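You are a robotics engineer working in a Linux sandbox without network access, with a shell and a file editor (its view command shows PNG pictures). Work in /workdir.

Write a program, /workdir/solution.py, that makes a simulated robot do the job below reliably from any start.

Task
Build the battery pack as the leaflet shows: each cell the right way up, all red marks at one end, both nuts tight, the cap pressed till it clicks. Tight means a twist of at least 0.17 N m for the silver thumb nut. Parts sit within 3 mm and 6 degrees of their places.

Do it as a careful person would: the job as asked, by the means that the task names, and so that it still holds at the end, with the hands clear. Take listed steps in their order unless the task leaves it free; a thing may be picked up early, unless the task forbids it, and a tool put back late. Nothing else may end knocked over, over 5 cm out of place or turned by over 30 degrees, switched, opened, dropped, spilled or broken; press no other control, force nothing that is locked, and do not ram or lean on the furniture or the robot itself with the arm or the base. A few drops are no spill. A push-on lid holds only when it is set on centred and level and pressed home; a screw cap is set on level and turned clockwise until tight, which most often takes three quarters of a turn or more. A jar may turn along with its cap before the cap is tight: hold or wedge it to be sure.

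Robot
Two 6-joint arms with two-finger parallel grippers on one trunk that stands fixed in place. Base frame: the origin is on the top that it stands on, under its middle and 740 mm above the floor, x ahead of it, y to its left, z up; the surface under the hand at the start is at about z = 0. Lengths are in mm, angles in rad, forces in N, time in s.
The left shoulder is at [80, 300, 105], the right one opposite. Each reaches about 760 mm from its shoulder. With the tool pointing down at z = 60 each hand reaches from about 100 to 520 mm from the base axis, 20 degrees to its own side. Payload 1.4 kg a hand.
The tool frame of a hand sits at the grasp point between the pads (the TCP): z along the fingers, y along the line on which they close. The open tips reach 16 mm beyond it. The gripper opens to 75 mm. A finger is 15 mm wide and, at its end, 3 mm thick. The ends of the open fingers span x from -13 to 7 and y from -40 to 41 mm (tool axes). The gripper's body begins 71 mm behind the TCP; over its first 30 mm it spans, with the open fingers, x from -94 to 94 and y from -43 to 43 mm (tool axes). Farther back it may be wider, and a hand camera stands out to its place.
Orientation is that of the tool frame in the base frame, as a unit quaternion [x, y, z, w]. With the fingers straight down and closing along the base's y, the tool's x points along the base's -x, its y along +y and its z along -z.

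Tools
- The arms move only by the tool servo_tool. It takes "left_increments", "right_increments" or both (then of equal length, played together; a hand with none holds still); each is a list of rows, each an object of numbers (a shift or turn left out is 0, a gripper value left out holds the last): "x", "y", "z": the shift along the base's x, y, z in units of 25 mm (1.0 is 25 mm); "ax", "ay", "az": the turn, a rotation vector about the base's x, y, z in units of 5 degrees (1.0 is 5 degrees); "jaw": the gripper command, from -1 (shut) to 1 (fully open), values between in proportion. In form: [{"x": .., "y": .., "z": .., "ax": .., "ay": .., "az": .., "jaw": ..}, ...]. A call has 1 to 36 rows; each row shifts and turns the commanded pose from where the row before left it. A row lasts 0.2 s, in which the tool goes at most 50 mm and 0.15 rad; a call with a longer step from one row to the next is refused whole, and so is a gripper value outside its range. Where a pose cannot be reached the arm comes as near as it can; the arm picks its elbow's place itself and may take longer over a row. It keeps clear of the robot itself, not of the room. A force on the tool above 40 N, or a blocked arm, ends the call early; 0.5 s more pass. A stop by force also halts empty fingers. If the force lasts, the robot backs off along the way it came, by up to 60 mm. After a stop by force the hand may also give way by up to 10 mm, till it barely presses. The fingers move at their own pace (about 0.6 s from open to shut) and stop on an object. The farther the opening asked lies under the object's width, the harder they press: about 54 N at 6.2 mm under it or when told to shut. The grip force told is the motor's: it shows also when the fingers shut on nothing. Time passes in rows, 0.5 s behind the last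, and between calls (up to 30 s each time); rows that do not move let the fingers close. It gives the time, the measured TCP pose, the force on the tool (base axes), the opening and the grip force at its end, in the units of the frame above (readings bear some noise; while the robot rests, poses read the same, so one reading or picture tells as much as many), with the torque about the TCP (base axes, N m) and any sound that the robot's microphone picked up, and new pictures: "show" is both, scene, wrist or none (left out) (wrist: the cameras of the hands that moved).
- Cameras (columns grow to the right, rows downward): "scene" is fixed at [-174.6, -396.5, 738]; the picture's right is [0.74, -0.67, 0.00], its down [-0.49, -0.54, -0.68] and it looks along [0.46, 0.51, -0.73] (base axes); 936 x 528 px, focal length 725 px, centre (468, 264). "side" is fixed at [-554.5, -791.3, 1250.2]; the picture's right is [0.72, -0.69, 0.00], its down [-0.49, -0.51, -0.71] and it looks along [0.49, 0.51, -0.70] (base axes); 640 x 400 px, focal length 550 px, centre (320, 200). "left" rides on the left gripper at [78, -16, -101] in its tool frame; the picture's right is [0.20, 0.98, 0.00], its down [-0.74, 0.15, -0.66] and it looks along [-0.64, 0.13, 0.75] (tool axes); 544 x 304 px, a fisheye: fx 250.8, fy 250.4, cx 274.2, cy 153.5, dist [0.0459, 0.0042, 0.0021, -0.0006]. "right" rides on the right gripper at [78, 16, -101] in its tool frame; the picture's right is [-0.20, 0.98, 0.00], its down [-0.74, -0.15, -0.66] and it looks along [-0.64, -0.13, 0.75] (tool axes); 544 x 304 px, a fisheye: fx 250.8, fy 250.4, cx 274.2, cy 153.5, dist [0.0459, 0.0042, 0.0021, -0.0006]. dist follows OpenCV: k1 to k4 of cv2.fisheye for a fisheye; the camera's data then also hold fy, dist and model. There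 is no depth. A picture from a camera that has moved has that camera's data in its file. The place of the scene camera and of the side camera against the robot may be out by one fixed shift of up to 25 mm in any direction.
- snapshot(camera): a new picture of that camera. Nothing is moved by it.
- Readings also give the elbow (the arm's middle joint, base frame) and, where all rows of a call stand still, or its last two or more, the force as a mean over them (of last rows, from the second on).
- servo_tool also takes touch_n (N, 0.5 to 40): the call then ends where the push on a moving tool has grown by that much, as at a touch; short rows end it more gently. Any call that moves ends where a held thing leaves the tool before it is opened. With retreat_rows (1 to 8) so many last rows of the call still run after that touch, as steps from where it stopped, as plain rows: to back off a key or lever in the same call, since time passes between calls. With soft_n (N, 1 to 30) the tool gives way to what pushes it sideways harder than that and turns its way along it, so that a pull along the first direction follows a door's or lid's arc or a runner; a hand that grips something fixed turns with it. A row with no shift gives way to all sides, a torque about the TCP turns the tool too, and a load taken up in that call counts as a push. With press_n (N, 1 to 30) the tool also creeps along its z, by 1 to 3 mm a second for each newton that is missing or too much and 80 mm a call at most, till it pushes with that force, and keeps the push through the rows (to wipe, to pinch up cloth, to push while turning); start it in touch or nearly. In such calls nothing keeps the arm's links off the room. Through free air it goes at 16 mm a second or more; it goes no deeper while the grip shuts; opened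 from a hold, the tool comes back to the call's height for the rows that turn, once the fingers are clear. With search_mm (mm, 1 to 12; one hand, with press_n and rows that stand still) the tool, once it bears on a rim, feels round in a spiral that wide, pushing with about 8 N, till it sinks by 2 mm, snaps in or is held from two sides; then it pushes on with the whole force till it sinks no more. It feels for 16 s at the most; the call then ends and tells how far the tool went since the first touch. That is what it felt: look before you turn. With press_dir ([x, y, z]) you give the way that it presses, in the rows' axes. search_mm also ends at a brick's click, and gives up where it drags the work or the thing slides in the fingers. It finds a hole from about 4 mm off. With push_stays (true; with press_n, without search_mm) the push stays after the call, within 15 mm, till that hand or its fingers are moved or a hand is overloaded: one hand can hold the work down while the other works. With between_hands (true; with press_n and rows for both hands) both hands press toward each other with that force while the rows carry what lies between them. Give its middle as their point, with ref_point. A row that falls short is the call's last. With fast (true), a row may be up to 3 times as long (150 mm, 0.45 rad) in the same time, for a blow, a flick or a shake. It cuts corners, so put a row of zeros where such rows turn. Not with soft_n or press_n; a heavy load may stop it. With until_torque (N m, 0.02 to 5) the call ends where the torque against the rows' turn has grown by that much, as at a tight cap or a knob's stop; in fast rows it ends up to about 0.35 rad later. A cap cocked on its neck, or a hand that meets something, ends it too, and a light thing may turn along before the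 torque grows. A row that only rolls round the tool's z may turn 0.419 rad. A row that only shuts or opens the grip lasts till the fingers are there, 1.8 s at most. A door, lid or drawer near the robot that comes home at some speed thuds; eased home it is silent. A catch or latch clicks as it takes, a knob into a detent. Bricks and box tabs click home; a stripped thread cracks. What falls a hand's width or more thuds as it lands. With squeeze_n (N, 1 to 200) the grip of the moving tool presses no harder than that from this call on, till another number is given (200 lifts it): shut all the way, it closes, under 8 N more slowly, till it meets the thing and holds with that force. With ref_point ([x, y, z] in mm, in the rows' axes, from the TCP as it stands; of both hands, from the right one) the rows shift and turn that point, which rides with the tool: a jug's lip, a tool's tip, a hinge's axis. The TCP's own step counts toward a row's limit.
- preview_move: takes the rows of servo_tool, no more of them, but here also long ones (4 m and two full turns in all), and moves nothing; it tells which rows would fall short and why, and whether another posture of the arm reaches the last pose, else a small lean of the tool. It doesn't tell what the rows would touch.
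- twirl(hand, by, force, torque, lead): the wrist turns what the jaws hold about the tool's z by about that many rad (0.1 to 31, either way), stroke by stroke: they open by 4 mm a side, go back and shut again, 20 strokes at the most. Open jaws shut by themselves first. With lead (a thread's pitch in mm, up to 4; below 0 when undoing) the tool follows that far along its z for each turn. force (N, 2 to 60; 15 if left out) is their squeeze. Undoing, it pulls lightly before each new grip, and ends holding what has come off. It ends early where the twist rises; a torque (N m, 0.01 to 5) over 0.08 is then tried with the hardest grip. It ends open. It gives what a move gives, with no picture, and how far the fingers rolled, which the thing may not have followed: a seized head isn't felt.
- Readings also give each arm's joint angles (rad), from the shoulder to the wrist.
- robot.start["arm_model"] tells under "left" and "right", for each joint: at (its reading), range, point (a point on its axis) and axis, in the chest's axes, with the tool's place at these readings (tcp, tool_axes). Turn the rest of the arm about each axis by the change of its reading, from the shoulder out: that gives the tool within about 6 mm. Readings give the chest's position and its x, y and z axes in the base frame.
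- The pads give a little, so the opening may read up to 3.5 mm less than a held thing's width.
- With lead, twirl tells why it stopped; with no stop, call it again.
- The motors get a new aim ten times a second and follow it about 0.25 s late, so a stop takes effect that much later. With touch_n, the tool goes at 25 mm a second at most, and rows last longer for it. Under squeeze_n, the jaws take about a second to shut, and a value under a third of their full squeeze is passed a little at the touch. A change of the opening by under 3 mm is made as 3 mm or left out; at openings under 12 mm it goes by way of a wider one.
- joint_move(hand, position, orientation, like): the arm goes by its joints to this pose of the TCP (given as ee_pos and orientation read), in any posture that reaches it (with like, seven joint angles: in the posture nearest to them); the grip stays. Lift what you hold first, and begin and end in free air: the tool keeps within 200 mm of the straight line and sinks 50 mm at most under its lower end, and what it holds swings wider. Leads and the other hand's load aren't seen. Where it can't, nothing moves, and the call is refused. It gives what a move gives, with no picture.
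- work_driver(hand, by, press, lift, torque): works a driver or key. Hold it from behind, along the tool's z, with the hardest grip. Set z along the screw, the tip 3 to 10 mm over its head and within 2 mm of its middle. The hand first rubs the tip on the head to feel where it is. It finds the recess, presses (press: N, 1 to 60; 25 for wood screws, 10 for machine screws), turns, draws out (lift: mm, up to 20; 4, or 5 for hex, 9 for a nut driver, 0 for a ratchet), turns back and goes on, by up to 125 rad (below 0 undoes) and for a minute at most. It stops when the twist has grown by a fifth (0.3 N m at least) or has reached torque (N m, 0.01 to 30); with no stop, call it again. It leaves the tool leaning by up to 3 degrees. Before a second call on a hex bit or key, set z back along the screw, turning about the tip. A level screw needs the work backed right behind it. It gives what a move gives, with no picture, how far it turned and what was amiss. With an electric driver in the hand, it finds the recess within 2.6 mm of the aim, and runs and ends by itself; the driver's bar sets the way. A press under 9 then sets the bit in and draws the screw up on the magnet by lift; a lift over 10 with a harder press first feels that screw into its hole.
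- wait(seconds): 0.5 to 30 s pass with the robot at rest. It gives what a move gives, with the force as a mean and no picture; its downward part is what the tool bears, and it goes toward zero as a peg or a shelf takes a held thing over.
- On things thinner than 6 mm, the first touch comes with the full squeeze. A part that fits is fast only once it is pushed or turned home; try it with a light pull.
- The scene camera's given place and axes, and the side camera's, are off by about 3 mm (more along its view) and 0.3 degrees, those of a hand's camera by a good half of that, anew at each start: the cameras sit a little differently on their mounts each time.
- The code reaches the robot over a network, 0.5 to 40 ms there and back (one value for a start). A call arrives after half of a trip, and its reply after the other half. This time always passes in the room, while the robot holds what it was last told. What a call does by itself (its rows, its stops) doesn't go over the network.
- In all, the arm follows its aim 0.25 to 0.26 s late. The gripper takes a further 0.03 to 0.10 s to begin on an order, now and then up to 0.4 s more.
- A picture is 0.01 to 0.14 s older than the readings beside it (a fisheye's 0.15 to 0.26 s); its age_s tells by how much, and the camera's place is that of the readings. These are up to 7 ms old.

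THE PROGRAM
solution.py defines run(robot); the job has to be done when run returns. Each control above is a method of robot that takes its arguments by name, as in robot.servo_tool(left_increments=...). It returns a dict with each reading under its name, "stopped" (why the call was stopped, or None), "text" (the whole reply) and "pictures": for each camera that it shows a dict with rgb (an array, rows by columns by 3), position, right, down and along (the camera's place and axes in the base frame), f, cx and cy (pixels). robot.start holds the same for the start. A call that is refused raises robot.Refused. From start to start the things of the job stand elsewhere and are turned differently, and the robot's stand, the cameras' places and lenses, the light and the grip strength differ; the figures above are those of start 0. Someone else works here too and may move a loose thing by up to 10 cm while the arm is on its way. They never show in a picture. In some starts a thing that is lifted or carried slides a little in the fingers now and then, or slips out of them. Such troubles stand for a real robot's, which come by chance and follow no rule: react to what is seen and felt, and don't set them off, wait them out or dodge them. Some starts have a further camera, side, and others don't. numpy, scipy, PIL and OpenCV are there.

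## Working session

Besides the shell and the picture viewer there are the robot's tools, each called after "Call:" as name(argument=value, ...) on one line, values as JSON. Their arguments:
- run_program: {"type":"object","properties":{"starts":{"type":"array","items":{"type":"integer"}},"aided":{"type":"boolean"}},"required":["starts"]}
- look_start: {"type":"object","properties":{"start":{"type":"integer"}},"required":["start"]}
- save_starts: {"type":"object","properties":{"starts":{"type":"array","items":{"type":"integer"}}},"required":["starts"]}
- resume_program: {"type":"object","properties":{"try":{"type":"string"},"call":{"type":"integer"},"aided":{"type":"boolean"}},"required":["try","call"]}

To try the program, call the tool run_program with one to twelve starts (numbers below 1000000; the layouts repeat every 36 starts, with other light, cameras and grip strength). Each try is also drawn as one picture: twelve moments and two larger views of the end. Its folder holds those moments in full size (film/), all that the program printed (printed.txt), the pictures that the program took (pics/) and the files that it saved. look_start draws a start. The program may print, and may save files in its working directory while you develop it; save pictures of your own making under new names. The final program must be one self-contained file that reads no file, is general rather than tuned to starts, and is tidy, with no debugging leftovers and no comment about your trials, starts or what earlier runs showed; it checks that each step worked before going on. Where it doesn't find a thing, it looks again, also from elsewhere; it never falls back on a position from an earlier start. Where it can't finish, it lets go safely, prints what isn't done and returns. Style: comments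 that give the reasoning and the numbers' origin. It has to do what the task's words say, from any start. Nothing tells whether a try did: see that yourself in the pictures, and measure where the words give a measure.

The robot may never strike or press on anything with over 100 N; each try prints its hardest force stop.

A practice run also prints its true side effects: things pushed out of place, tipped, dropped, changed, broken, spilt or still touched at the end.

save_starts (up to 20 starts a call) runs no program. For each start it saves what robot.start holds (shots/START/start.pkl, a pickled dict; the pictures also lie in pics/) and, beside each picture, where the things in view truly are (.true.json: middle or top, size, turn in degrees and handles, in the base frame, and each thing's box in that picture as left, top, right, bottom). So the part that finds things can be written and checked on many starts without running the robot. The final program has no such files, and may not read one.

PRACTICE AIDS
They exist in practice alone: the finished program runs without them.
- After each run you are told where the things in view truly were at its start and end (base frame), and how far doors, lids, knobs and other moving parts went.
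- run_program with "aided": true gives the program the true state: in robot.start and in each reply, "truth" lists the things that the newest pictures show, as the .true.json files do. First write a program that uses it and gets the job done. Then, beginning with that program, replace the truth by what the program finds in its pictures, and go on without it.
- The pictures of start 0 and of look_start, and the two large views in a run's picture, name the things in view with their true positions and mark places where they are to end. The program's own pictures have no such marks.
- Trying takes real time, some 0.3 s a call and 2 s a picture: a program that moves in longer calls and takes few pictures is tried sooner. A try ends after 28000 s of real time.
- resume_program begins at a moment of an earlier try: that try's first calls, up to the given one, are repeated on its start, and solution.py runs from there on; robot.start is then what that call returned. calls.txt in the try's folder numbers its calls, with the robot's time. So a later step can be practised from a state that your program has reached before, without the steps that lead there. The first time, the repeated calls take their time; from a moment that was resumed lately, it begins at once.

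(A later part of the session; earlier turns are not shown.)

```bash
cd /workdir && cat src/20_solids.py src/45_belief.py; sed -n 1,194p src/10_geometry.py
```

```text
# ------------------------------------------------------------------ solids

class Solid:
    """A convex body: it blocks sight lines and is kept clear of."""

    def __init__(self, corners):
        self.corners = np.asarray(corners, float)
        self.planes = np.unique(ConvexHull(self.corners).equations.round(6), axis=0)
        self.centre = (self.corners.min(0) + self.corners.max(0)) / 2
        self.radius = np.linalg.norm(self.corners - self.centre, axis=1).max()

    def distance(self, points):
        """Negative inside; outside, a lower bound on the distance."""
        return (points @ self.planes[:, :3].T + self.planes[:, 3]).max(-1)

    def blocks(self, eye, points, grow=0.0):
        a = self.planes[:, :3] @ eye + self.planes[:, 3] - grow
        b = points @ self.planes[:, :3].T + self.planes[:, 3] - grow
        t = a / np.where(np.abs(a - b) < 1e-9, 1e-9, a - b)
        enter = np.where((a > 0) & (b <= 0), t, 0).max(1)
        leave = np.where((a <= 0) & (b > 0), t, 1).min(1)
        return (enter < leave) & ~((a > 0) & (b > 0)).any(1)

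    def skin(self, step):
        """Points all over the surface, about a step apart."""
        out = []
        for a, b, c in self.corners[ConvexHull(self.corners).simplices]:
            n = int(max(np.linalg.norm(b - a), np.linalg.norm(c - a), np.linalg.norm(c - b)) / step) + 1
            w = grid(range(n + 1), range(n + 1)) / n
            w = w[w.sum(1) < 1.001]
            out.append(a + w[:, :1] * (b - a) + w[:, 1:] * (c - a))
        out = np.concatenate(out)
        return out[np.unique(np.round(out / (0.8 * step)), axis=0, return_index=True)[1]]


def cuboid(xs, ys, zs):
    return Solid(grid(xs, ys, zs))


def prism(x, y, r, zs, sides=10):
    angles = np.arange(sides) * 2 * np.pi / sides
    return Solid([(x + r * np.cos(a), y + r * np.sin(a), z) for a in angles for z in zs])


def hidden(eye, points, bodies, grow=0.0):
    """Which points the bodies, pairs of a pose and a solid, hide from the eye."""
    out = np.zeros(len(points), bool)
    rays = points - eye
    for M, solid in bodies:
        to = carry(M, solid.centre) - eye
        along = np.clip(rays @ to / (rays * rays).sum(1), 0, 1)
        near = ~out & (np.linalg.norm(along[:, None] * rays - to, axis=1) < solid.radius + grow + 1)
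        if near.any():
            back = inv(M)
            out[near] = solid.blocks(carry(back, eye), carry(back, points[near]), grow)
    return out


# Cuts through a finger as the cameras show it: z, least x, greatest x and thickness, in tool axes.
TIP = 16
FINGER_CUTS = ((TIP, -9, 6, 3), (0, -22, 6, 6), (-20, -42, 4, 13), (-40, -72, 2, 25), (-58, -94, 0, 28))
FINGERS = [(side, Solid([(x, side * y, z) for z, *xs, thick in cuts for x in xs for y in (0, thick)]))
           for side in (1, -1) for cuts in zip(FINGER_CUTS, FINGER_CUTS[1:])]
HAND_BODY = [cuboid((-90, -3), (-45, 45), (-110, -60)), prism(-44, 0, 32, (-175, -110)),
             cuboid((-20, 75), (-22, 22), (-126, -98))]
CAMERA_BOX = {hand: cuboid((66, 104), np.array([-22, 22]) - 16 * SIDE[hand], (-126, -82)) for hand in HANDS}
# Boxes round the links, by link number and in link axes.
ARM_BODY = ((0, cuboid((-40, 54), (-44, 44), (-105, 36))), (1, cuboid((-36, 36), (-42, 42), (-30, 300))),
            (2, cuboid((-35, 275), (-36, 36), (-30, 92))), (3, cuboid((-30, 105), (-40, 40), (-35, 75))))


def hand_solids(hand, width, camera=True):
    """Poses in tool axes and solids of a gripper opened to this width."""
    body = HAND_BODY + [CAMERA_BOX[hand]] if camera else HAND_BODY[:2]
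    return [(shift(y=side * width / 2), s) for side, s in FINGERS] + [(np.eye(4), s) for s in body]


def arm_solids(q, hand, width, camera=True):
    links = link_poses(q, hand)
    return ([(links[k], s) for k, s in ARM_BODY]
            + [(links[-1] @ M, s) for M, s in hand_solids(hand, width, camera)])
# ------------------------------------------------------------------ belief
# The joints are read at the motors. A link truly stands off its reading by a constant, by a sag
# under its load and by a wobble that changes as the arm moves. One Kalman filter holds these, the
# cameras' mounts and all parts, so that every picture betters all that it bears on.

WOBBLE = np.array([0.12, 0.12, 0.12, 0.15, 0.15, 0.15]) * DEG
ARM_BLOCKS = {"offset": np.full(6, 2 * DEG), "sag": np.array([0.01, 0.15, 0.2, 0.5, 0.5, 0.5]) * DEG,
              "wobble": WOBBLE, "mount": np.sqrt(np.diag(spread(1.5, 1.5, 1.5, 0.2, 0.2, 0.2))),
              "illusion": np.full(6, 0.01)}       # what all fits of a held part are out by alike


def fit_floor(shape, eye):
    """What a fit is out by however good it is. Light and blur make a part look some 0.2 mm larger or smaller,
    which puts a small one well off along the line of sight."""
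    size = shape.solids[0].radius
    depth = np.r_[0.2 / size * eye, 0, 0, 0]
    return spread(0.12, 0.12, 0.2, 0.1 + 10 / size, 0.1 + 10 / size, 0.1) + np.outer(depth, depth)


class Thing:
    """A part. Its pose is given in its parent: the room (None), a hand, or the case."""

    def __init__(self, kind, M, slot):
        self.kind, self.pose, self.slot = kind, M, slot
        self.parent = self.place = None

    @property
    def shape(self):
        return SHAPES[self.kind]


class Belief:
    def __init__(self, start):
        self.mounts = {hand: camera_mount(start, hand) for hand in HANDS}
        self.joints = {hand: read_joints(start, hand) for hand in HANDS}
        sigmas = np.tile(np.concatenate(list(ARM_BLOCKS.values())), 2)
        self.arms, self.cov = np.zeros(len(sigmas)), np.diag(sigmas ** 2)
        self.things, self.white = [], {}

    @staticmethod
    def block(hand, name):
        first = 6 * (len(ARM_BLOCKS) * HANDS.index(hand) + list(ARM_BLOCKS).index(name))
        return slice(first, first + 6)

    def error(self, hand, q):
        offset, sag, wobble = (self.arms[self.block(hand, name)] for name in ("offset", "sag", "wobble"))
        return offset + sag * gravity_torques(q, hand) + wobble

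    def true_joints(self, hand, q=None):
        q = self.joints[hand] if q is None else q
        return q + self.error(hand, q)

    def mount(self, hand):
        return self.mounts[hand] @ exp(self.arms[self.block(hand, "mount")])

    def where(self, what):
        """The true pose of the room, a hand's tool or a thing."""
        if what is None:
            return np.eye(4)
        return fk(self.true_joints(what), what) if what in HANDS else self.where(what.parent) @ what.pose

    def jacobian(self, what):
        """Its twist, in its own axes, for each unknown."""
        J = np.zeros((6, len(self.cov)))
        if what in HANDS:
            twists = joint_twists(self.true_joints(what), what)
            J[:, self.block(what, "offset")] = J[:, self.block(what, "wobble")] = twists
            J[:, self.block(what, "sag")] = twists * gravity_torques(self.joints[what], what)
        elif what is not None:
            J = adjoint(inv(what.pose)) @ self.jacobian(what.parent)
            J[:, what.slot] = np.eye(6)
        return J

    def camera_jacobian(self, hand):
        J = adjoint(inv(self.mount(hand))) @ self.jacobian(hand)
        J[:, self.block(hand, "mount")] = np.eye(6)
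        return J

    def aim(self, view):
        """Tells a view where its camera and the robot stood."""
        joints = {hand: self.true_joints(hand, view.joints[hand]) for hand in HANDS}
        view.camera = fk(joints[view.hand], view.hand) @ self.mount(view.hand)
        view.robot = [body for hand in HANDS
                      for body in arm_solids(joints[hand], hand, view.widths[hand], hand != view.hand)]
        view.white, view.unhidden = self.white.get(view.hand), None

    def follow(self, joints):
        """The arms have moved: each joint's wobble is forgotten over some degrees of its travel."""
        for hand in HANDS:
            travel = np.abs(joints[hand] - self.joints[hand])
            keep, rows = np.exp(-(travel + 0.3 * travel.max()) / (12 * DEG)), self.block(hand, "wobble")
            self.arms[rows] *= keep
            self.cov[rows] *= keep[:, None]
            self.cov[:, rows] *= keep
            self.cov[rows, rows] += np.diag((1 - keep ** 2) * WOBBLE ** 2)
        self.joints = dict(joints)

    def add(self, kind, M, cov):
        n = len(self.cov)
        self.cov = np.pad(self.cov, (0, 6))
        self.things.append(Thing(kind, M, slice(n, n + 6)))
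        self.reset(self.things[-1], None, M, cov)
        return self.things[-1]

    def forget(self, thing):
        """A loose part has to be found anew. The case is kept, as the pack is sought near where it was."""
        if thing.kind != "case":
            self.things.remove(thing)

    def reset(self, thing, parent, M, cov):
        thing.parent, thing.pose = parent, exp(log(M))      # rounding errors must not pile up
        self.cov[thing.slot] = self.cov[:, thing.slot] = 0
        self.cov[thing.slot, thing.slot] = cov

    def shake(self, thing, cov):
        self.cov[thing.slot, thing.slot] += cov

    def hand_to(self, thing, parent, cov):
        """Gives a thing another parent where it stands."""
        M = inv(self.where(parent)) @ self.where(thing)
        F = np.eye(len(self.cov))
        F[thing.slot] = self.jacobian(thing) - adjoint(inv(M)) @ self.jacobian(parent)
        self.cov = F @ self.cov @ F.T
        thing.parent, thing.pose = parent, M
        self.shake(thing, cov)

    def grasp(self, thing, hand, cov):
        self.hand_to(thing, hand, cov)
        rows = self.block(hand, "illusion")
        self.arms[rows] = self.cov[rows] = self.cov[:, rows] = 0
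        self.cov[rows, rows] = fit_floor(thing.shape, (inv(thing.pose) @ self.mount(hand))[:3, 3])

    def correct(self, step):
        self.arms = self.arms + step[:len(self.arms)]
        for thing in self.things:
            thing.pose = thing.pose @ exp(step[thing.slot])

    def learn(self, J, miss, sigmas):
        """Takes in that J times the unknowns' change is `miss`, give or take the sigmas."""
        gain = self.cov @ J.T @ np.linalg.inv(J @ self.cov @ J.T + np.diag(np.square(sigmas)))
        self.cov = self.cov - gain @ J @ self.cov
        self.cov = (self.cov + self.cov.T) / 2
        self.correct(gain @ miss)

    def rest(self, thing, z, sigma_z, sigma_tilt):
        """Takes in that a thing stands upright with its origin at this height."""
        M = self.where(thing)
        J = np.kron(np.eye(2), M[:3, :3]) @ self.jacobian(thing)
        self.learn(J[2:5], np.r_[z - M[2, 3], np.cross(M[:3, 2] * np.sign(M[2, 2]), EZ)[:2]],
                   (sigma_z, sigma_tilt * DEG, sigma_tilt * DEG))

    def touch(self, thing, under, z):
        """Takes in that a thing's origin is at this height in the axes of another."""
        M = inv(self.where(under)) @ self.where(thing)
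        J = self.jacobian(thing) - adjoint(inv(M)) @ self.jacobian(under)
        self.learn(M[2:3, :3] @ J[:3], [z - M[2, 3]], [0.25])

    def family(self, parent):
        """The things that move with a hand or a thing, that thing included."""
        return [t for t in self.things if parent in (t, t.parent, getattr(t.parent, "parent", t))]

    def bodies(self, but=()):
        return [(self.where(t), solid) for t in self.things if t not in but for solid in t.shape.solids]

    def observe(self, view, thing, need=0.45, mover=None, slacks=()):
        """Fits a thing in a view taken as the arms now stand, and takes the fit in if it is good. It, or the
        `mover` that it rides on, may have shifted unseen by one of the slacks; such a fit must be much better."""
        self.aim(view)
        M, slot, blockers = self.where(thing), (mover or thing).slot, self.bodies(but=[thing])
        J = self.jacobian(thing) - adjoint(inv(M) @ view.camera) @ self.camera_jacobian(view.hand)
        floor = fit_floor(thing.shape, carry(inv(M), view.camera[:3, 3]))
        if thing.parent == view.hand:
            rows = self.block(view.hand, "illusion")
            M, J[:, rows], floor = M @ exp(self.arms[rows]), np.eye(6), 0.1 * floor
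        merit, fit, cov = -1, None, None
        for k, slack in enumerate([0, *slacks]):
            if merit + 0.1 * k < 0.85:
                wider = self.cov.copy()
                wider[slot, slot] += slack
                other = Fit([view], thing.shape, M, J @ wider @ J.T + floor, blockers)
                worth = other.quality * (ramp(other.count, 10, 34) if k else 1) - 0.1 * k       # few edges fit anywhere
                if worth > merit:
                    merit, fit, cov = worth, other, wider
        fit.good = (fit.quality + merit) / 2 >= need and fit.count >= 14
        if fit.good:
            prior = J @ cov @ J.T + floor
            gain = cov @ J.T @ np.linalg.inv(prior)
            cov = cov - gain @ (prior - np.linalg.inv(np.linalg.inv(prior) + fit.information)) @ gain.T
            self.cov = (cov + cov.T) / 2
            self.correct(gain @ log(inv(M) @ fit.pose))
        return fit
import copy
import functools
import itertools

import cv2
import numpy as np
from scipy.spatial import ConvexHull
from scipy.spatial.transform import Rotation

RNG = np.random.default_rng(0)
DEG = np.pi / 180
HANDS = ("left", "right")
SIDE = {"left": 1, "right": -1}
OTHER = {"left": "right", "right": "left"}


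# ------------------------------------------------------------------ poses
# A pose is a 4 x 4 matrix, in mm. A twist is a shift and a rotation vector.

def rot(vector):
    return cv2.Rodrigues(np.asarray(vector, float))[0]


def rotvec(M):
    return Rotation.from_matrix(M[:3, :3]).as_rotvec()


def pose(R=np.eye(3), p=(0, 0, 0)):
    M = np.eye(4)
    M[:3, :3], M[:3, 3] = R, p
    return M


def shift(x=0, y=0, z=0):
    return pose(p=(x, y, z))


def turn(x=0, y=0, z=0):
    return pose(rot((x, y, z)))


def inv(M):
    return pose(M[:3, :3].T, -M[:3, :3].T @ M[:3, 3])


def carry(M, points):
    return np.asarray(points) @ M[:3, :3].T + M[:3, 3]


def exp(twist):
    return pose(rot(twist[3:]), twist[:3])


def log(M):
    return np.r_[M[:3, 3], rotvec(M)]


def skew(v):
    return np.array([[0, -v[2], v[1]], [v[2], 0, -v[0]], [-v[1], v[0], 0]])


def adjoint(M):
    """Takes a small twist in the axes of M to those that M is given in."""
    A = np.zeros((6, 6))
    A[:3, :3] = A[3:, 3:] = M[:3, :3]
    A[:3, 3:] = skew(M[:3, 3]) @ M[:3, :3]
    return A


def spread(*sigmas):
    """A twist's covariance from its scatter in mm and degrees."""
    return np.diag((np.array(sigmas) * (1, 1, 1, DEG, DEG, DEG)) ** 2)


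def spread_at(M, *sigmas):
    """The same for a scatter about another point and along its axes."""
    return adjoint(M) @ spread(*sigmas) @ adjoint(M).T


def blend(A, B, t):
    return pose(rot(t * rotvec(B @ inv(A))) @ A[:3, :3], A[:3, 3] + t * (B[:3, 3] - A[:3, 3]))


def unit(v):
    return v / (np.linalg.norm(v, axis=-1, keepdims=True) + 1e-12)


def heading(M):
    return np.arctan2(M[1, 0], M[0, 0])


def tilt(M):
    return np.arccos(np.clip(M[2, 2], -1, 1))


def grid(*axes):
    return np.stack(np.meshgrid(*axes, indexing="ij"), -1).reshape(-1, len(axes)).astype(float)


# -------------------------------------------------------------- kinematics
# Link lengths and joint ranges are those of robot.start["arm_model"]. The
# joints are base, shoulder, elbow, wrist pitch, wrist yaw and roll.

Q_LOW = np.array([-2.5, -1.536, -1.536, -1.536, -1.536, -2.06])
Q_HIGH = np.array([2.5, 2.06, 1.483, 1.536, 1.536, 2.06])
JOINT_AXIS = (2, 1, 1, 1, 2, 0)
LINK_SHIFT = ((0, 0, 0), (20, 0, 0), (0, 0, 264), (245, 0, 60), (74, 0, 0), (0, 0, 0))
TOOL = pose(rot((0, np.pi / 2, 0)), (166.3, 0, -44))
DOWN = turn(y=np.pi)


def arm_base(hand):
    return np.array([60, 300 * SIDE[hand], 105.0])


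def link_poses(q, hand):
    """The six links' poses and, last, the tool's."""
    M, out = pose(p=arm_base(hand)), []
    for angle, axis, step in zip(q, JOINT_AXIS, LINK_SHIFT):
        M = M @ pose(rot(np.eye(3)[axis] * angle), step)
        out.append(M)
    return out + [M @ TOOL]


def fk(q, hand):
    return link_poses(q, hand)[-1]


def ik(M, hand):
    """Joints for one tool pose or a stack of them, elbow up; NaN out of reach."""
    R = M[..., :3, :3]
    wrist = M[..., :3, 3] - R @ np.array([44, 0, 166.3]) - arm_base(hand)
    base = np.arctan2(wrist[..., 1], wrist[..., 0])
    c, s = np.cos(base), np.sin(base)
    ahead = c * R[..., 0, 2] + s * R[..., 1, 2]
    yaw = np.arcsin(np.clip(c * R[..., 1, 2] - s * R[..., 0, 2], -1, 1))
    pitch = (np.arctan2(-R[..., 2, 2], ahead) + np.pi / 2) % (2 * np.pi) - np.pi / 2
    u = np.hypot(wrist[..., 0], wrist[..., 1]) - 20 - 74 * np.cos(pitch)
    v = wrist[..., 2] + 74 * np.sin(pitch)
    upper, fore = 264, np.hypot(245, 60)
    cosine = (u * u + v * v - upper ** 2 - fore ** 2) / (2 * upper * fore)
    bend = np.arccos(np.where(np.abs(cosine) < 0.985, cosine, np.nan))
    shoulder = np.arctan2(u, v) - np.arctan2(fore * np.sin(bend), upper + fore * np.cos(bend))
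    elbow = bend - np.arctan2(245, 60)
    up = np.stack([c * np.sin(pitch), s * np.sin(pitch), np.cos(pitch)], -1)
    roll = np.arctan2((up * R[..., :, 1]).sum(-1), -(up * R[..., :, 0]).sum(-1))
    return np.stack([base, shoulder, elbow, pitch - shoulder - elbow, yaw, roll], -1)


def joint_room(q):
    """How far the nearest joint stop is, in rad; negative if there is no such posture."""
    return np.nan_to_num(np.minimum(q - Q_LOW, Q_HIGH - q).min(-1), nan=-1)


# The robot stops a hand that comes near its own arm. These balls (tool axes: x, y, z, radius), kept off the
# axes of upper arm and base, give that limit within about 10 mm, as preview_move tells it.
HAND_BALLS = np.array([(0, 40, -15, 60), (0, -40, -15, 60), (-45, 38, -65, 78), (-45, -38, -65, 78), (81, 0, -116, 68)])


def own_gap(M, q, hand):
    """How far the hand is from that limit, for one tool pose and its joints or stacks of them."""
    balls = HAND_BALLS[:, :3] @ np.swapaxes(M[..., :3, :3], -1, -2) + M[..., None, :3, 3] - arm_base(hand)
    out = np.stack([np.cos(q[..., :1]), np.sin(q[..., :1]), 0 * q[..., :1]], -1)
    upper = np.sin(q[..., 1:2, None]) * out + np.cos(q[..., 1:2, None]) * (0, 0, 1)
    along = np.clip(((balls - 20 * out) * upper).sum(-1, keepdims=True), 0, 264)
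    to_arm = np.linalg.norm(balls - 20 * out - along * upper, axis=-1)
    to_base = np.linalg.norm(balls - np.clip(balls, (0, 0, -76), 0), axis=-1) - 8
    return np.nan_to_num((np.minimum(to_arm, to_base) - HAND_BALLS[:, 3]).min(-1), nan=-99)


def joint_twists(q, hand):
    """The twist of the tool, in its own axes, for a unit turn of each joint."""
    *links, tool = link_poses(q, hand)
    return np.stack([adjoint(inv(tool) @ L)[:, 3 + axis] for L, axis in zip(links, JOINT_AXIS)], 1)


# Rough centres of mass (mm, link axes) and masses (kg): they only give the sag its shape.
LINK_MASSES = ((1, (0, 0, 132), 1.2), (2, (120, 0, 50), 1.0), (3, (55, 0, 30), 0.45),
               (4, (10, 0, 0), 0.4), (5, (85, 0, -10), 0.7))


def gravity_torques(q, hand):
    links, torque = link_poses(q, hand), np.zeros(6)
    for k, centre, mass in LINK_MASSES:
        at = carry(links[k], centre)
        for j in range(1, k + 1):
            arm, axis = at - links[j][:3, 3], links[j][:3, JOINT_AXIS[j]]
            torque[j] += 0.00981 * mass * (arm[0] * axis[1] - arm[1] * axis[0])
    return torque


def read_pose(reply, hand):
    return pose(Rotation.from_quat(reply[hand + "_orientation"]).as_matrix(), reply[hand + "_ee_pos"])
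```

```bash
cd /workdir && cat src/35_shapes.py; cat dev/ev.sh dev/sub.py dev/xrun.py dev/all.py dev/harness.py
```

```text
# ------------------------------------------------------------------ shapes

EX, EY, EZ = np.eye(3)
FLAT = np.zeros(3)


class Shape:
    """A part as the edges that a camera can see of it, and as solids.

    An edge sample has a place, a tangent, the way into its own face, that face's normal and the
    normal of the face beyond it, the colours on its two sides and which side is lighter (if known).
    """

    def __init__(self):
        self.samples, self.tubes, self.solids, self.raised = [], [], [], []

    def edge(self, at, tangent, inward, normal, beyond, colour, outside="any", lighter=0, crease=True,
             window=(0, 0, 0, 0)):
        self.samples.append(np.r_[at, tangent, inward, normal, beyond, COLOUR_NAMES.index(colour),
                                  COLOUR_NAMES.index(outside), lighter, crease, window])

    def line(self, a, b, step, trim, *rest, **more):
        a, b = np.asarray(a, float), np.asarray(b, float)
        length = np.linalg.norm(b - a)
        count = max(2, int((length - 2 * trim) / step) + 1)
        for t in np.linspace(trim, length - trim, count) if length > 2 * trim + 1 else ():
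            self.edge(a + t * unit(b - a), unit(b - a), *rest, **more)

    def box(self, xs, ys, zs, colour, step=7, trim=2.0, lighter=0, raised=False, crease=True):
        solid = cuboid(xs, ys, zs)
        (self.raised if raised else self.solids).append(solid)
        ends, axes = np.array([xs, ys, zs], float), np.eye(3)
        for face, other, run in itertools.permutations(range(3)):
            for i, j in itertools.product((0, 1), repeat=2):
                a, b = np.zeros(3), np.zeros(3)
                a[face] = b[face] = ends[face, i]
                a[other] = b[other] = ends[other, j]
                a[run], b[run] = ends[run]
                beyond = axes[other] * (2 * j - 1)
                self.line(a, b, step, trim, -beyond, axes[face] * (2 * i - 1), beyond, colour,
                          lighter=lighter, crease=crease and face == 2)

    def patch(self, xs, ys, z, colour, outside, step=4, lighter=0):
        for x, sign in zip(xs, (1, -1)):
            self.line((x, ys[0], z), (x, ys[1], z), step, 2, sign * EX, EZ, FLAT, colour, outside, lighter)
        for y, sign in zip(ys, (1, -1)):
            self.line((xs[0], y, z), (xs[1], y, z), step, 2, sign * EY, EZ, FLAT, colour, outside, lighter)

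    @staticmethod
    def ring(x, y, z, r, count):
        for angle in (np.arange(count) + 0.5) * 2 * np.pi / count:
            out = np.array([np.cos(angle), np.sin(angle), 0])
            yield np.array([x, y, z]) + r * out, np.cross(EZ, out), out

    def spot(self, x, y, z, r, colour, outside, count=8, lighter=0, up=1):
        for at, tangent, out in self.ring(x, y, z, r, count):
            self.edge(at, tangent, -out, up * EZ, FLAT, colour, outside, lighter)

    def bore(self, x, y, zs, r, colour, count=12, lighter=1):
        """A hole right through: the near rim and, through it, the far wall's end."""
        for near, far, up in ((zs[1], zs[0], EZ), (zs[0], zs[1], -EZ)):
            for at, tangent, out in self.ring(x, y, near, r, count):
                self.edge(at, tangent, out, up, -out, colour, lighter=lighter, crease=False)
                self.edge(at + (far - near) * EZ, tangent, up, -out, -up, colour, lighter=lighter,
                          crease=False, window=(x, y, near, r - 0.7))

    def cylinder(self, x, y, zs, r, colour, count=16, ends=(True, True), step=6, lighter=0, raised=False):
        (self.raised if raised else self.solids).append(prism(x, y, r, zs))
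        self.tubes += [(x, y, z, r, COLOUR_NAMES.index(colour), lighter)
                       for z in np.linspace(zs[0] + 2, zs[1] - 2, max(2, int((zs[1] - zs[0]) / step)))]
        for z, up, shown in zip(zs, (-EZ, EZ), ends):
            for at, tangent, out in self.ring(x, y, z, r, count) if shown else ():
                self.edge(at, tangent, -out, up, out, colour, lighter=lighter)
                self.edge(at, tangent, -up, out, up, colour, lighter=lighter, crease=False)

    def done(self):
        self.samples, self.tubes = np.array(self.samples), np.array(self.tubes).reshape(-1, 6)
        self.solids += self.raised
        self.skin = np.concatenate([s.skin(4) for s in self.solids])
        self.corners = np.concatenate([s.corners for s in self.solids])
        return self

    def facing(self, eye):
        """The samples that face an eye given in the part's axes, with the cylinders' outlines."""
        s = self.samples.copy()
        sight = unit(eye - s[:, :3])
        crease = (sight * s[:, 12:15]).sum(1) > 0.03
        keep = ((sight * s[:, 9:12]).sum(1) > 0.03) & (~crease | (s[:, 18] > 0))
        s[crease, 16], s[crease, 17] = s[crease, 15], 0
        through = s[:, :2] + sight[:, :2] * ((s[:, 21] - s[:, 2]) / (sight[:, 2] + 1e-9))[:, None]
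        keep &= (s[:, 22] == 0) | (np.linalg.norm(through - s[:, 19:21], axis=1) < s[:, 22])
        out, t = [s[keep]], self.tubes
        to = np.c_[eye[:2] - t[:, :2], np.zeros(len(t))]
        lean = (t[:, 3] / np.linalg.norm(to, axis=1))[:, None]
        for side in (1, -1):
            radial = unit(to) * lean + side * np.cross(EZ, unit(to)) * np.sqrt(np.abs(1 - lean ** 2))
            rows = np.zeros((len(t), s.shape[1]))
            rows[:, :3], rows[:, 5], rows[:, 6:9] = t[:, :3] + t[:, 3:4] * radial, 1, -radial
            rows[:, 15], rows[:, 17] = t[:, 4], t[:, 5]
            # Seen nearly end on, a glossy side mirrors what is behind it and shows no outline.
            out.append(rows[np.linalg.norm(to, axis=1) > 0.45 * np.abs(eye[2] - t[:, 2]) + t[:, 3]])
        s = np.concatenate(out)
        lifted = s[:, :3] + 1.5 * unit(eye - s[:, :3])
        return s[~hidden(eye, lifted, [(np.eye(4), solid) for solid in self.raised], -0.6)]


# The sizes below were measured in the hand cameras' pictures. A part's origin is the middle of its
# underside (a cell's: its middle, with the red end up) and the red marks lie toward -x.
LONG, WIDE = (-70, 70), (-29, 29)
CELL_HOLES = [(x, y) for x in (-36, -12, 12, 36) for y in (-12, 12)]
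STUDS = (-60, 60)
CASE_TOP, SLEEVE_TOP, STUD_TOP, SLOT_Y = 30, 62, 103, 25.4
CELL_RADIUS, CELL_HALF, PLUG_X = 9, 32.5, -12


def red_marks(shape, z, outside):
    for ys in ((13.5, 23.5), (-23.5, -13.5)):
        shape.patch((-68, -52), ys, z, "red", outside, step=3)


def case_shape():
    s = Shape()
    s.box(LONG, WIDE, (0, CASE_TOP), "dark", trim=6)
    red_marks(s, CASE_TOP, "dark")
    for x, y in CELL_HOLES:
        for at, tangent, out in s.ring(x, y, CASE_TOP, 9.5, 12):
            s.edge(at, tangent, out, EZ, FLAT, "dark", lighter=1)
    for x in STUDS:
        s.cylinder(x, 0, (CASE_TOP, SLEEVE_TOP), 5.5, "dark", ends=(False, False), raised=True)
        s.cylinder(x, 0, (SLEEVE_TOP, STUD_TOP), 3, "any", count=8, ends=(False, True), raised=True)
    return s.done()


def cell_shape():
    s = Shape()
    s.cylinder(0, 0, (-CELL_HALF, 19.5), CELL_RADIUS, "teal", ends=(False, False), step=4)
    for at, tangent, out in s.ring(0, 0, -CELL_HALF, CELL_RADIUS, 16):
        s.edge(at, tangent, EZ, out, -EZ, "teal", crease=False)
    s.spot(0, 0, -CELL_HALF, 6.7, "any", "any", count=14, up=-1)
    s.cylinder(0, 0, (19.5, 32), CELL_RADIUS, "red", ends=(False, True), step=3)
    for at, tangent, out in s.ring(0, 0, 19.5, CELL_RADIUS, 16):
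        s.edge(at, tangent, EZ, out, FLAT, "red", "teal")
    s.spot(0, 0, CELL_HALF, 4, "any", "red", count=10)
    return s.done()


def panel_shape():
    s = Shape()
    s.box((-45, 45), (-1, 1), (0, 50), "yellow", step=4, crease=False)
    return s.done()


def frame_shape():
    s = Shape()
    s.box(LONG, WIDE, (0, 5.3), "pale", trim=6, lighter=1)
    for x, y in CELL_HOLES:
        s.bore(x, y, (0, 5.3), 9.5, "pale")
    for x in STUDS:
        s.bore(x, 0, (0, 5.3), 3.3, "pale", count=10)
    return s.done()


def board_shape():
    s = Shape()
    s.box(LONG, WIDE, (0, 3.5), "green", step=5, trim=5, crease=False)
    red_marks(s, 3.5, "green")
    for x in STUDS:
        s.bore(x, 0, (0, 3.5), 3.3, "green", count=10, lighter=0)
    for x in (-30, -18, -6, 6):
        s.patch((x - 4.5, x + 4.5), (5.7, 16.3), 5, "dark", "green", step=3)
    s.patch((24, 36), (-2, 10), 5, "dark", "green", step=3)
    return s.done()


def cover_shape():
    s = Shape()
    s.box(LONG, WIDE, (0, 9), "dark", step=5, trim=6, raised=True)
    red_marks(s, 9, "dark")
    for x in STUDS:
        s.spot(x, 0, 9, 3.2, "dark", "dark", count=10, lighter=-1)
    s.box((PLUG_X - 7.8, PLUG_X + 7.8), (-3.8, 3.8), (9, 17.5), "brass", step=2.5, raised=True)
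    return s.done()


def plate_shape(colour, half):
    s = Shape()
    s.box((-half, half), (-22.5, 22.5), (0, 2.2), "copper", step=4, trim=3, raised=True, crease=False)
    s.box((2.5 - half, half - 2.5), (-16.7, 16.7), (2.2, 11.8), colour, step=4, raised=True)
    s.spot(0, 0, 12, 3.7, "brass", colour)
    return s.done()


def nut_shape():
    s = Shape()
    s.cylinder(0, 0, (2, 12), 12.3, "any", count=28, step=3)      # it mirrors, so it may look dark too
    for z, up in ((0, -1), (12, 1)):
        s.spot(0, 0, z, 3.2, "any", "any", count=12, lighter=-1, up=up)
    return s.done()


def cap_shape():
    s = Shape()
    s.box((-10.7, 10.7), (-6.5, 6.5), (0, 13.7), "orange", step=2.5)
    return s.done()


SHAPES = {"case": case_shape(), "cell": cell_shape(), "panel": panel_shape(), "frame": frame_shape(),
          "board": board_shape(), "cover": cover_shape(), "red plate": plate_shape("red", 10),
          "black plate": plate_shape("dark", 10), "blue plate": plate_shape("blue", 22),
          "nut": nut_shape(), "cap": cap_shape()}
SLABS = ("frame", "board", "cover")
#!/bin/bash
# ev.sh RUN [from-step] : only the events
awk -v a="STEP ${2:-0} " 'index($0,a){p=1} p' runs/$1/trace.txt | grep -E "^ +# (FAILED|relocate|set down|plan|STEP|site|show|pack|width|grip miss|touch|seated False|found (${F:-none}))|stopped" | sed 's/^ *# //;s/attempt>//;s/fit>//;s/bring>//;s/fetch>//;s/ put in the//;s/ of the case//' | cut -c1-${W:-110} | head -${N:-60} | tr '\n' ';'; echo
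def sub(p,*pairs):
    p='/workdir/src/'+p if not p.startswith('/') else p
    s=open(p).read()
    for a,b in pairs:
        assert s.count(a)==1,(p,s.count(a),a)
        s=s.replace(a,b)
    open(p,'w').write(s)
def cut(p,a,b,new):
    p='/workdir/src/'+p;s=open(p).read();i=s.index(a);j=s.index(b,i) if b else len(s)
    open(p,'w').write(s[:i]+new+s[j:])
def run(robot):
    job,res=begin(robot,Job)
    if not res: job.step=0
    steps=job.steps();times=[]
    try:
        while job.step<min(len(steps),LAST):
            note('STEP',job.step,steps[job.step][0]);t=job.reply['t'];c=time.process_time()
            job.attempt(*steps[job.step][1:])
            job.step+=1;keep(job,f's{job.step}');times.append(round(job.reply['t']-t))
        print('built' if job.step==len(steps) else 'ended',job.reply['t'],'cpu',round(time.process_time()),'MB',__import__('resource').getrusage(0).ru_maxrss>>10)
    except Stuck as e: print('STOPPED at',job.step,steps[job.step][0],e)
    except Over: print('OUT OF TIME at',job.step,steps[job.step][0]);return note('times',times)
    note('times',times)
    if LAST>2: job.attempt(job.finish)
LAST=99
import pickle,os,sys,time,json,traceback
np.set_printoptions(precision=2,suppress=True,linewidth=170)
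cv2.setNumThreads(1)
try:
    import ctypes
        for _n in ('openblas_set_num_threads','scipy_openblas_set_num_threads64_','scipy_openblas_set_num_threads','openblas_set_num_threads64_'):
            if hasattr(ctypes.CDLL(_l),_n): getattr(ctypes.CDLL(_l),_n)(1)
except Exception: pass
CAP=2300
class Tap:
    """dev wrapper: counts calls, logs replies"""
    def __init__(s,robot,n=0): s._r=robot;s.start=robot.start;s.Refused=robot.Refused;s.n=n;s.f=open('trace.txt','w')
    def __getattr__(s,name):
        def f(**k):
            r=getattr(s._r,name)(**k);s.n+=1
            if (r.get('t') or 0)>CAP: raise Over
            if name=='preview_move': s.f.write(f"{s.n} preview {r['text'][:150]}\n");return r
            extra=[l for l in r['text'].split('\n') if l.split(':')[0].split('_')[0] not in('t','left','right','chest position','chest axes') and 'joints allow' not in l and 'picture' not in l]
            hs=[h for h in HANDS if h+'_increments' in k or k.get('hand')==h]
            who='>'.join(fr.name for fr in traceback.extract_stack()[:-1] if fr.name not in('run','call','play','<module>') and 'solution' in fr.filename)
            s.f.write(f"{s.n} t{r.get('t')} {who} n{len(k.get(hs[0]+'_increments',[]))} { {a:b for a,b in k.items() if 'incr' not in a} or ''} "+' '.join(f"{h[0]}{np.round(r[h+'_ee_pos'],1).tolist()} F{np.round(r[h+'_contact_force']).astype(int).tolist()} w{r[h+'_gripper_width']}" for h in hs)+f" {r['stopped'] or ''} {' | '.join(extra)}\n");s.f.flush()
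            return r
        return f
TAP=[None]
def note(*a):
    t=' '.join(str(x) for x in a);TAP[0].f.write('   # '+t+'\n');TAP[0].f.flush()
_observe=Belief.observe
def _obs(self,view,thing,*a,**k):
    self.aim(view);M0=self.where(thing);C0=view.camera;cov=self.cov.copy()
    J=self.jacobian(thing)-adjoint(inv(M0)@view.camera)@self.camera_jacobian(view.hand);prior=J@self.cov@J.T+fit_floor(thing.shape,carry(inv(M0),C0[:3,3]))
    bl=[(self.where(t),t.kind) for t in self.things if t is not thing]
    f=_observe(self,view,thing,*a,**k)
    if TAP[0] and 'survey' not in [fr.name for fr in traceback.extract_stack()]:
        d=log(inv(M0)@f.pose);os.makedirs('fits',exist_ok=True);n=TAP[0].n;i=len(os.listdir('fits'))
        note(f"fit{i} {view.hand[0]} {thing.kind} q{f.quality:.2f} n{f.count} {'ok' if f.good else 'BAD'} d{np.round(d[:3],1).tolist()} {np.round(d[3:]/DEG,1).tolist()} sd{np.round(np.sqrt(np.diag(prior))[:3],1).tolist()}")
        v={k:x for k,x in view.__dict__.items() if k not in('unhidden','robot','rgb')};v['camera']=C0;v['rgb']=cv2.imencode('.png',view.rgb)[1]
        pickle.dump(dict(v=v,kind=thing.kind,guess=M0,prior=prior,pose=f.pose,bl=bl,q=f.quality,n=n,held=thing.parent if thing.parent in HANDS else None,true={h:self.true_joints(h,view.joints[h]) for h in HANDS}),open(f'fits/{i:03d}.pkl','wb'))
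    return f
Belief.observe=_obs
class _P(pickle.Pickler):
    def persistent_id(s,o):
        if isinstance(o,Tap): return 'robot'
class _U(pickle.Unpickler):
    def persistent_load(s,i): return TAP[0]
    def find_class(s,m,n): return globals()[n] if n in globals() and not m.startswith(('numpy','builtins','cv2')) else super().find_class(m,n)
def keep(job,tag):
    import types
    m=sys.modules.setdefault(Belief.__module__,types.ModuleType(Belief.__module__))
    for k,v in list(globals().items()):
        if isinstance(v,type): setattr(m,k,v)
    st=dict(job.__dict__);st['reply']={k:v for k,v in st['reply'].items() if k!='pictures'};st['ground']=st['ground'].astype(np.float32)
    os.makedirs('keep',exist_ok=True);_P(open(f'keep/{TAP[0].n:04d}_{tag}.pkl','wb')).dump(st)
def begin(robot,cls):
    """fresh start, or the kept state named in /workdir/resume.txt if this is a resumed try"""
    if robot.start['t']<0.5: TAP[0]=Tap(robot);return cls(TAP[0]),False
    f=open('/workdir/resume.txt').read().strip();TAP[0]=Tap(robot,int(os.path.basename(f)[:4]))
    job=cls.__new__(cls);job.__dict__.update(_U(open(f,'rb')).load());upgrade(job);return job,True
def upgrade(job):
    for t in job.belief.things:
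        if t.place: t.place=next(p for p in PLACES if (p.kind,p.x,p.y)==(t.place.kind,t.place.x,t.place.y))
    b=job.belief
    if not hasattr(job,'raised'): job.raised={t:carry(b.where(t),t.shape.corners) for t in job.loose() if t.kind in SLABS and (carry(b.where(t),t.shape.corners)-t.shape.corners)[:,2].max()>6};job.bare=job.bare.astype(np.uint8);[fill(job.bare,c,1) for c in job.raised.values()]
    if len(b.arms)==48:
        b.arms=np.insert(b.arms,[24]*6+[48]*6,0)
        for ax in (0,1): b.cov=np.insert(b.cov,[24]*6+[48]*6,0,ax)
        for i in [*range(24,30),*range(54,60)]: b.cov[i,i]=1e-4
        for t in b.things: t.slot=slice(t.slot.start+12,t.slot.stop+12)
```

```bash
cd /workdir && awk '/STEP 20 /{p=1} /STEP 21 /{p=0} p' runs/043_start33/trace.txt | grep -E "^ +#" | sed 's/^ *# //' | cut -c1-120 | head -90; cat dev/sf.py
```

```text
STEP 20 put in the nut at x 60, y 0 of the case
plan nut right 0.07 pitch 8 [ 3. -3. 20.]
fit256 r nut q0.62 n59 ok d[0.8, 1.1, -1.0] [1.2, 0.8, -0.0] sd[3.3, 3.4, 4.7]
fit257 r nut q0.71 n58 ok d[0.2, 0.0, 1.0] [0.1, 0.2, 0.0] sd[1.1, 1.6, 2.1]
grip miss [ 0.3 -0.7 -0.4]
width 23.8 of 23.5
fit258 r nut q0.49 n38 ok d[-0.1, -0.1, 2.1] [0.9, 0.7, -0.0] sd[1.1, 1.3, 1.9]
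fit259 r cover q0.74 n73 ok d[2.5, 1.6, 0.7] [-0.0, 0.3, -0.3] sd[2.0, 2.0, 1.1]
fit260 r case q0.11 n28 BAD d[-0.5, -0.1, -0.2] [-0.0, 0.0, -0.1] sd[0.7, 0.4, 0.8]
fit261 r nut q0.82 n38 ok d[-0.1, 0.2, 0.2] [0.8, 0.5, -0.0] sd[1.0, 1.3, 1.8]
fit262 r cover q0.74 n70 ok d[-0.0, -0.9, 0.6] [-0.0, 0.2, 0.1] sd[0.7, 0.4, 0.7]
fit263 r case q0.12 n28 BAD d[-0.3, -0.1, -0.1] [-0.0, 0.0, -0.0] sd[0.7, 0.4, 0.8]
fit264 r nut q0.75 n38 ok d[-0.2, 0.4, -0.4] [0.6, 0.4, -0.0] sd[0.9, 1.3, 1.8]
lower 99 [ 1.8 -5.2  1.4]
touch [ 2.8 -4.9 -0.6]
fit265 r cover q0.71 n68 ok d[0.3, 0.7, 0.5] [0.0, 0.2, -0.1] sd[0.9, 0.6, 0.8]
fit266 r case q0.15 n28 BAD d[-0.5, -0.1, -0.1] [0.0, 0.0, -0.0] sd[0.7, 0.4, 0.8]
fit267 r nut q0.85 n38 ok d[-0.9, 1.2, -1.7] [0.7, 0.4, -0.0] sd[0.9, 1.2, 1.7]
hover [-0.5 -0.3 -0.6]
lower 99 [-1.5  0.8  3.2]
hover [ 0.3  0.2 -1.1]
lower 99 [0.3 0.9 2.9]
hover [-0.1  0.1  0.5]
lower 99 [-0.9  0.1  3.3]
fit268 r cover q0.72 n67 ok d[0.1, 0.2, 0.5] [0.0, 0.2, -0.0] sd[1.0, 0.8, 0.9]
fit269 r case q0.11 n28 BAD d[-0.5, -0.1, -0.2] [0.0, 0.0, -0.0] sd[0.7, 0.4, 0.8]
fit270 r nut q0.89 n38 ok d[-1.0, 1.4, -2.0] [0.6, 0.3, -0.0] sd[0.9, 1.2, 1.8]
hover [0.4 0.1 0.1]
lower 99 [ 1.  -0.8  3. ]
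hover [ 0.1 -0.1 -0.4]
lower 99 [ 0.1 -0.9  3.2]
hover [ 0.2 -0.1  0.1]
lower 99 [ 1.  -0.6  3. ]
fit271 r cover q0.75 n67 ok d[0.3, -0.1, 0.5] [-0.0, 0.2, -0.0] sd[1.1, 0.8, 0.9]
fit272 r case q0.14 n28 BAD d[-0.5, -0.1, -0.2] [-0.0, 0.0, -0.0] sd[0.7, 0.4, 0.8]
fit273 r nut q0.83 n38 ok d[-1.1, 1.5, -2.2] [0.6, 0.3, -0.0] sd[0.9, 1.2, 1.8]
hover [ 0.3  0.6 -0. ]
lower 99 [-0.3  0.7  2.8]
hover [-0.9 -0.9 -0.6]
lower 99 [-1.  -1.3  3.1]
hover [ 0.3  0.7 -0.4]
lower 99 [-0.1  0.9  2.8]
fit274 r cover q0.77 n66 ok d[-0.2, -0.4, 0.4] [0.0, 0.1, 0.1] sd[1.0, 0.8, 0.9]
fit275 r case q0.14 n28 BAD d[-0.5, -0.1, -0.2] [-0.0, 0.0, -0.0] sd[0.7, 0.4, 0.8]
fit276 r nut q0.85 n38 ok d[-1.1, 1.6, -2.3] [0.6, 0.3, -0.0] sd[0.9, 1.2, 1.8]
hover [1.4 1.  0.4]
lower 99 [ 2.1 -0.5  3. ]
hover [ 0.  -0.6 -0.4]
lower 99 [ 0.3 -1.3  2.8]
hover [ 1.3  0.8 -0.6]
lower 99 [1.  0.4 2.8]
fit277 r cover q0.76 n71 ok d[-0.4, -0.4, 0.5] [0.0, 0.2, 0.1] sd[1.1, 0.8, 1.0]
fit278 r case q0.14 n28 BAD d[-0.5, -0.1, -0.2] [-0.0, 0.0, -0.0] sd[0.7, 0.4, 0.8]
fit279 r nut q0.83 n38 ok d[-1.2, 1.7, -2.4] [0.6, 0.3, -0.0] sd[0.9, 1.2, 1.8]
hover [-0.3  0.2 -0.4]
lower 99 [-1.   0.2  2.6]
hover [ 0.7 -0.4 -0.1]
lower 99 [ 0.2 -0.6  2.6]
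hover [1.1 2.1 0.3]
lower 99 [1.1 1.  2.7]
fit280 r cover q0.76 n68 ok d[-0.1, 0.0, 0.6] [0.0, 0.1, 0.0] sd[1.0, 0.8, 0.9]
fit281 r case q0.11 n28 BAD d[-0.5, -0.1, -0.2] [-0.0, 0.0, -0.0] sd[0.7, 0.4, 0.8]
fit282 r nut q0.80 n38 ok d[-1.2, 1.8, -2.5] [0.6, 0.3, -0.0] sd[0.9, 1.2, 1.8]
hover [-0.3  1.4  0. ]
lower 99 [-1.7  1.8  2.6]
hover [-1.5 -0.8 -0.4]
lower 99 [-2.2 -1.4  2.6]
hover [ 0.2  1.9 -0.5]
lower 99 [1.2 1.3 3. ]
fit283 r cover q0.73 n67 ok d[0.1, 0.5, 0.5] [0.1, 0.2, -0.1] sd[1.0, 0.8, 0.9]
fit284 r case q0.11 n28 BAD d[-0.4, -0.1, -0.2] [-0.0, 0.0, -0.0] sd[0.7, 0.4, 0.8]
fit285 r nut q0.82 n38 ok d[-1.3, 1.8, -2.6] [0.5, 0.3, -0.0] sd[0.9, 1.2, 1.8]
hover [ 0.1  2.  -0.8]
lower 99 [-0.1  2.4  2.8]
hover [-2.3 -0.7 -0.8]
lower 99 [-2.3 -0.7  2.7]
hover [ 0.  -2.8 -0.1]
lower 99 [-1.5 -3.2  2.9]
fit286 r cover q0.73 n69 ok d[-0.0, 0.4, 0.3] [0.1, 0.1, -0.0] sd[1.0, 0.8, 0.9]
fit287 r case q0.11 n28 BAD d[-0.4, -0.1, -0.2] [-0.0, 0.0, -0.0] sd[0.7, 0.4, 0.8]
fit288 r nut q0.84 n38 ok d[-1.3, 1.8, -2.5] [0.6, 0.3, -0.0] sd[0.9, 1.2, 1.8]
hover [-0.4 -1.7 -0.2]
lower 99 [ 0.6 -2.4  2.6]
hover [-1.1 -0.2  0.8]
lower 99 [-0.9 -0.   2.7]
hover [-0.4 -1.6 -0.4]
lower 99 [ 0.1 -2.9  2.7]
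FAILED the nut does not go in
relocate nut right 0 pitch 5 [ 3. -3. 17.]
set down [ 360. -180.    0.] -90
"""python3 dev/sf.py RUN[,RUN] [k=3 w=110 h=90 c=6 kind=.. raw=1] idx.. : refit and draw"""
import sys;sys.path[:0]=['/workdir/dev','/workdir']
from draw import *;from mont import mont
def loadfit(f):
    d=pickle.load(open(f,'rb'));v=View.__new__(View);v.__dict__.update(d['v']);v.rgb=cv2.imdecode(v.rgb,1);v.unhidden=None
    v.robot=[b for h in HANDS for b in arm_solids(d['true'][h],h,v.widths[h],h!=v.hand)];d['view']=v;d['blockers']=[(M,s) for M,k in d['bl'] for s in SHAPES[k].solids];return d
def refit(d): return Fit([d['view']],SHAPES[d['kind']],d['guess'],d['prior'],d['blockers'])
if __name__=='__main__':
    o=dict(k=3,w=110,h=90,c=5,kind='',raw=0,n=40);idx=[]
    for a in sys.argv[2:]:
        if '=' in a: k,x=a.split('=');o[k]=x if k=='kind' else float(x)
        else: idx.append(int(a))
    ims=[]
    for run in sys.argv[1].split(','):
        for f in sorted(glob.glob(f'/workdir/runs/{run}/fits/*.pkl')):
            i=int(f[-7:-4])
            if idx and i not in idx: continue
            if not any(k in pickle.load(open(f,'rb'))['kind'] for k in o['kind'].split(',')): continue
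            d=loadfit(f);ft=refit(d)
            if not ft.traces: print(i,'no traces');continue
            ims.append(showfit(ft,k=o['k'],size=(o['w'],o['h']),label=f"{run.split('start')[1]}/{i} {d['kind']}",raw=o['raw']))
    mont(ims[:int(o['n'])],'/workdir/v/a.png',int(o['c']),1)
```

```bash
cd /workdir && ./py dev/sf.py 043_start33 k=4 w=110 h=100 c=4 258 261 264 267 270 276 285 288 && grep -n "nut" runs/043_start33/trace.txt | grep -E "fit(29|3[0-9])[0-9]" | sed 's/^[0-9]*: *# //' | cut -c1-100 | head -40; grep -E "touch|STEP 18|STEP 20|STEP 23|FAILED" runs/043_start33/trace.txt | tail -12
```

```text
fit290 r nut q0.78 n58 ok d[1.2, -0.4, -3.3] [-0.3, -0.1, -0.0] sd[2.7, 3.0, 2.5]
fit291 r nut q0.60 n52 ok d[-1.3, 0.3, -2.0] [-0.1, -0.2, 0.0] sd[1.6, 1.4, 2.6]
fit292 r nut q0.45 n58 BAD d[-0.5, 0.1, -1.2] [-0.1, -0.1, 0.0] sd[1.3, 1.0, 2.3]
fit293 r nut q0.68 n35 ok d[-0.2, 0.2, -1.8] [-0.3, -0.2, 0.0] sd[1.5, 0.7, 2.1]
fit296 r nut q0.72 n35 ok d[-1.5, 0.6, -2.3] [0.1, 0.4, 0.0] sd[1.2, 0.6, 2.0]
fit299 r nut q0.63 n35 ok d[-1.7, 0.8, -2.7] [0.2, 0.6, 0.0] sd[1.2, 0.6, 2.0]
fit302 r nut q0.70 n35 ok d[-1.8, 0.8, -3.0] [0.0, 0.5, 0.0] sd[1.2, 0.6, 2.0]
fit305 r nut q0.69 n35 ok d[-1.9, 0.9, -3.1] [0.1, 0.6, 0.0] sd[1.1, 0.6, 2.0]
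fit308 r nut q0.73 n35 ok d[-2.0, 0.9, -3.4] [0.1, 0.4, 0.0] sd[1.1, 0.6, 2.0]
fit311 r nut q0.74 n35 ok d[-2.0, 1.0, -3.6] [0.0, 0.3, 0.0] sd[1.1, 0.6, 2.0]
fit314 r nut q0.75 n35 ok d[-2.1, 1.0, -3.5] [0.1, 0.5, 0.0] sd[1.1, 0.6, 2.0]
fit317 r nut q0.69 n35 ok d[-2.1, 1.0, -3.6] [0.1, 0.4, -0.0] sd[1.1, 0.6, 2.0]
fit320 r nut q0.69 n35 ok d[-2.1, 1.0, -3.6] [0.1, 0.4, 0.0] sd[1.1, 0.6, 2.0]
fit323 r nut q0.73 n35 ok d[-2.1, 1.0, -3.7] [0.1, 0.3, -0.0] sd[1.1, 0.6, 2.0]
fit324 r nut q0.60 n35 ok d[-2.1, 1.0, -3.6] [0.1, 0.4, 0.0] sd[1.1, 0.6, 2.0]
fit325 r nut q0.71 n52 ok d[0.2, 0.7, -2.9] [-0.1, -0.3, 0.0] sd[2.9, 2.6, 2.7]
fit326 r nut q0.74 n52 ok d[-1.0, -0.5, -2.8] [0.1, -0.2, 0.0] sd[1.7, 1.2, 2.6]
fit327 r nut q0.68 n59 ok d[-1.2, -0.3, -2.8] [-0.0, -0.1, -0.0] sd[1.4, 0.7, 2.3]
fit328 r nut q0.63 n36 ok d[-0.7, -0.3, -1.7] [0.4, -0.5, 0.0] sd[1.4, 0.7, 2.0]
fit331 r nut q0.75 n36 ok d[-1.2, -0.5, -1.9] [0.2, 0.0, 0.0] sd[1.3, 0.5, 2.0]
fit334 r nut q0.82 n37 ok d[-1.3, -0.5, -2.2] [0.0, 0.2, 0.0] sd[1.3, 0.5, 2.0]
fit337 r nut q0.88 n37 ok d[-1.6, -0.6, -2.5] [-0.2, 0.2, 0.0] sd[1.2, 0.5, 1.9]
fit340 r nut q0.70 n52 ok d[-0.3, -0.4, -0.9] [1.2, 0.0, 0.0] sd[1.5, 1.1, 3.1]
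fit347 r nut q0.90 n56 ok d[0.4, 0.0, -0.6] [0.1, -0.0, 0.0] sd[1.1, 0.7, 2.4]
fit350 r nut q0.73 n52 ok d[3.2, -1.4, 1.3] [-0.2, 3.5, -0.0] sd[1.1, 0.4, 2.7]
fit353 r nut q0.74 n54 ok d[0.1, 0.6, -2.6] [-0.0, -0.5, 0.1] sd[1.5, 0.9, 2.9]
fit356 r nut q0.86 n52 ok d[0.4, 0.3, -1.5] [-0.4, -1.1, -0.0] sd[1.4, 0.6, 2.7]
fit363 l nut q0.73 n58 ok d[0.8, 0.2, -0.9] [-0.4, 0.4, 0.1] sd[1.3, 0.3, 2.4]
fit366 l nut q0.86 n59 ok d[0.7, -0.7, -1.6] [-0.1, 0.4, 0.0] sd[0.8, 1.2, 2.6]
   # touch [-0.2  5.2 -0.4]
   # touch [ 2.3  4.8 -0.3]
   # STEP 18 put in the nut at x -60, y 0 of the case
   # touch [-2.4 -3.5 -0.5]
   # STEP 20 put in the nut at x 60, y 0 of the case
   # touch [ 2.8 -4.9 -0.6]
   # FAILED the nut does not go in
   # touch [ 2.9 -3.1 -0.4]
   # FAILED the nut does not go in
   # touch [-5.6  2.  -0.4]
   # STEP 23 put in the cap at x -12, y 0 of the case
   # touch [ 1.5  5.9 -0.4]
```

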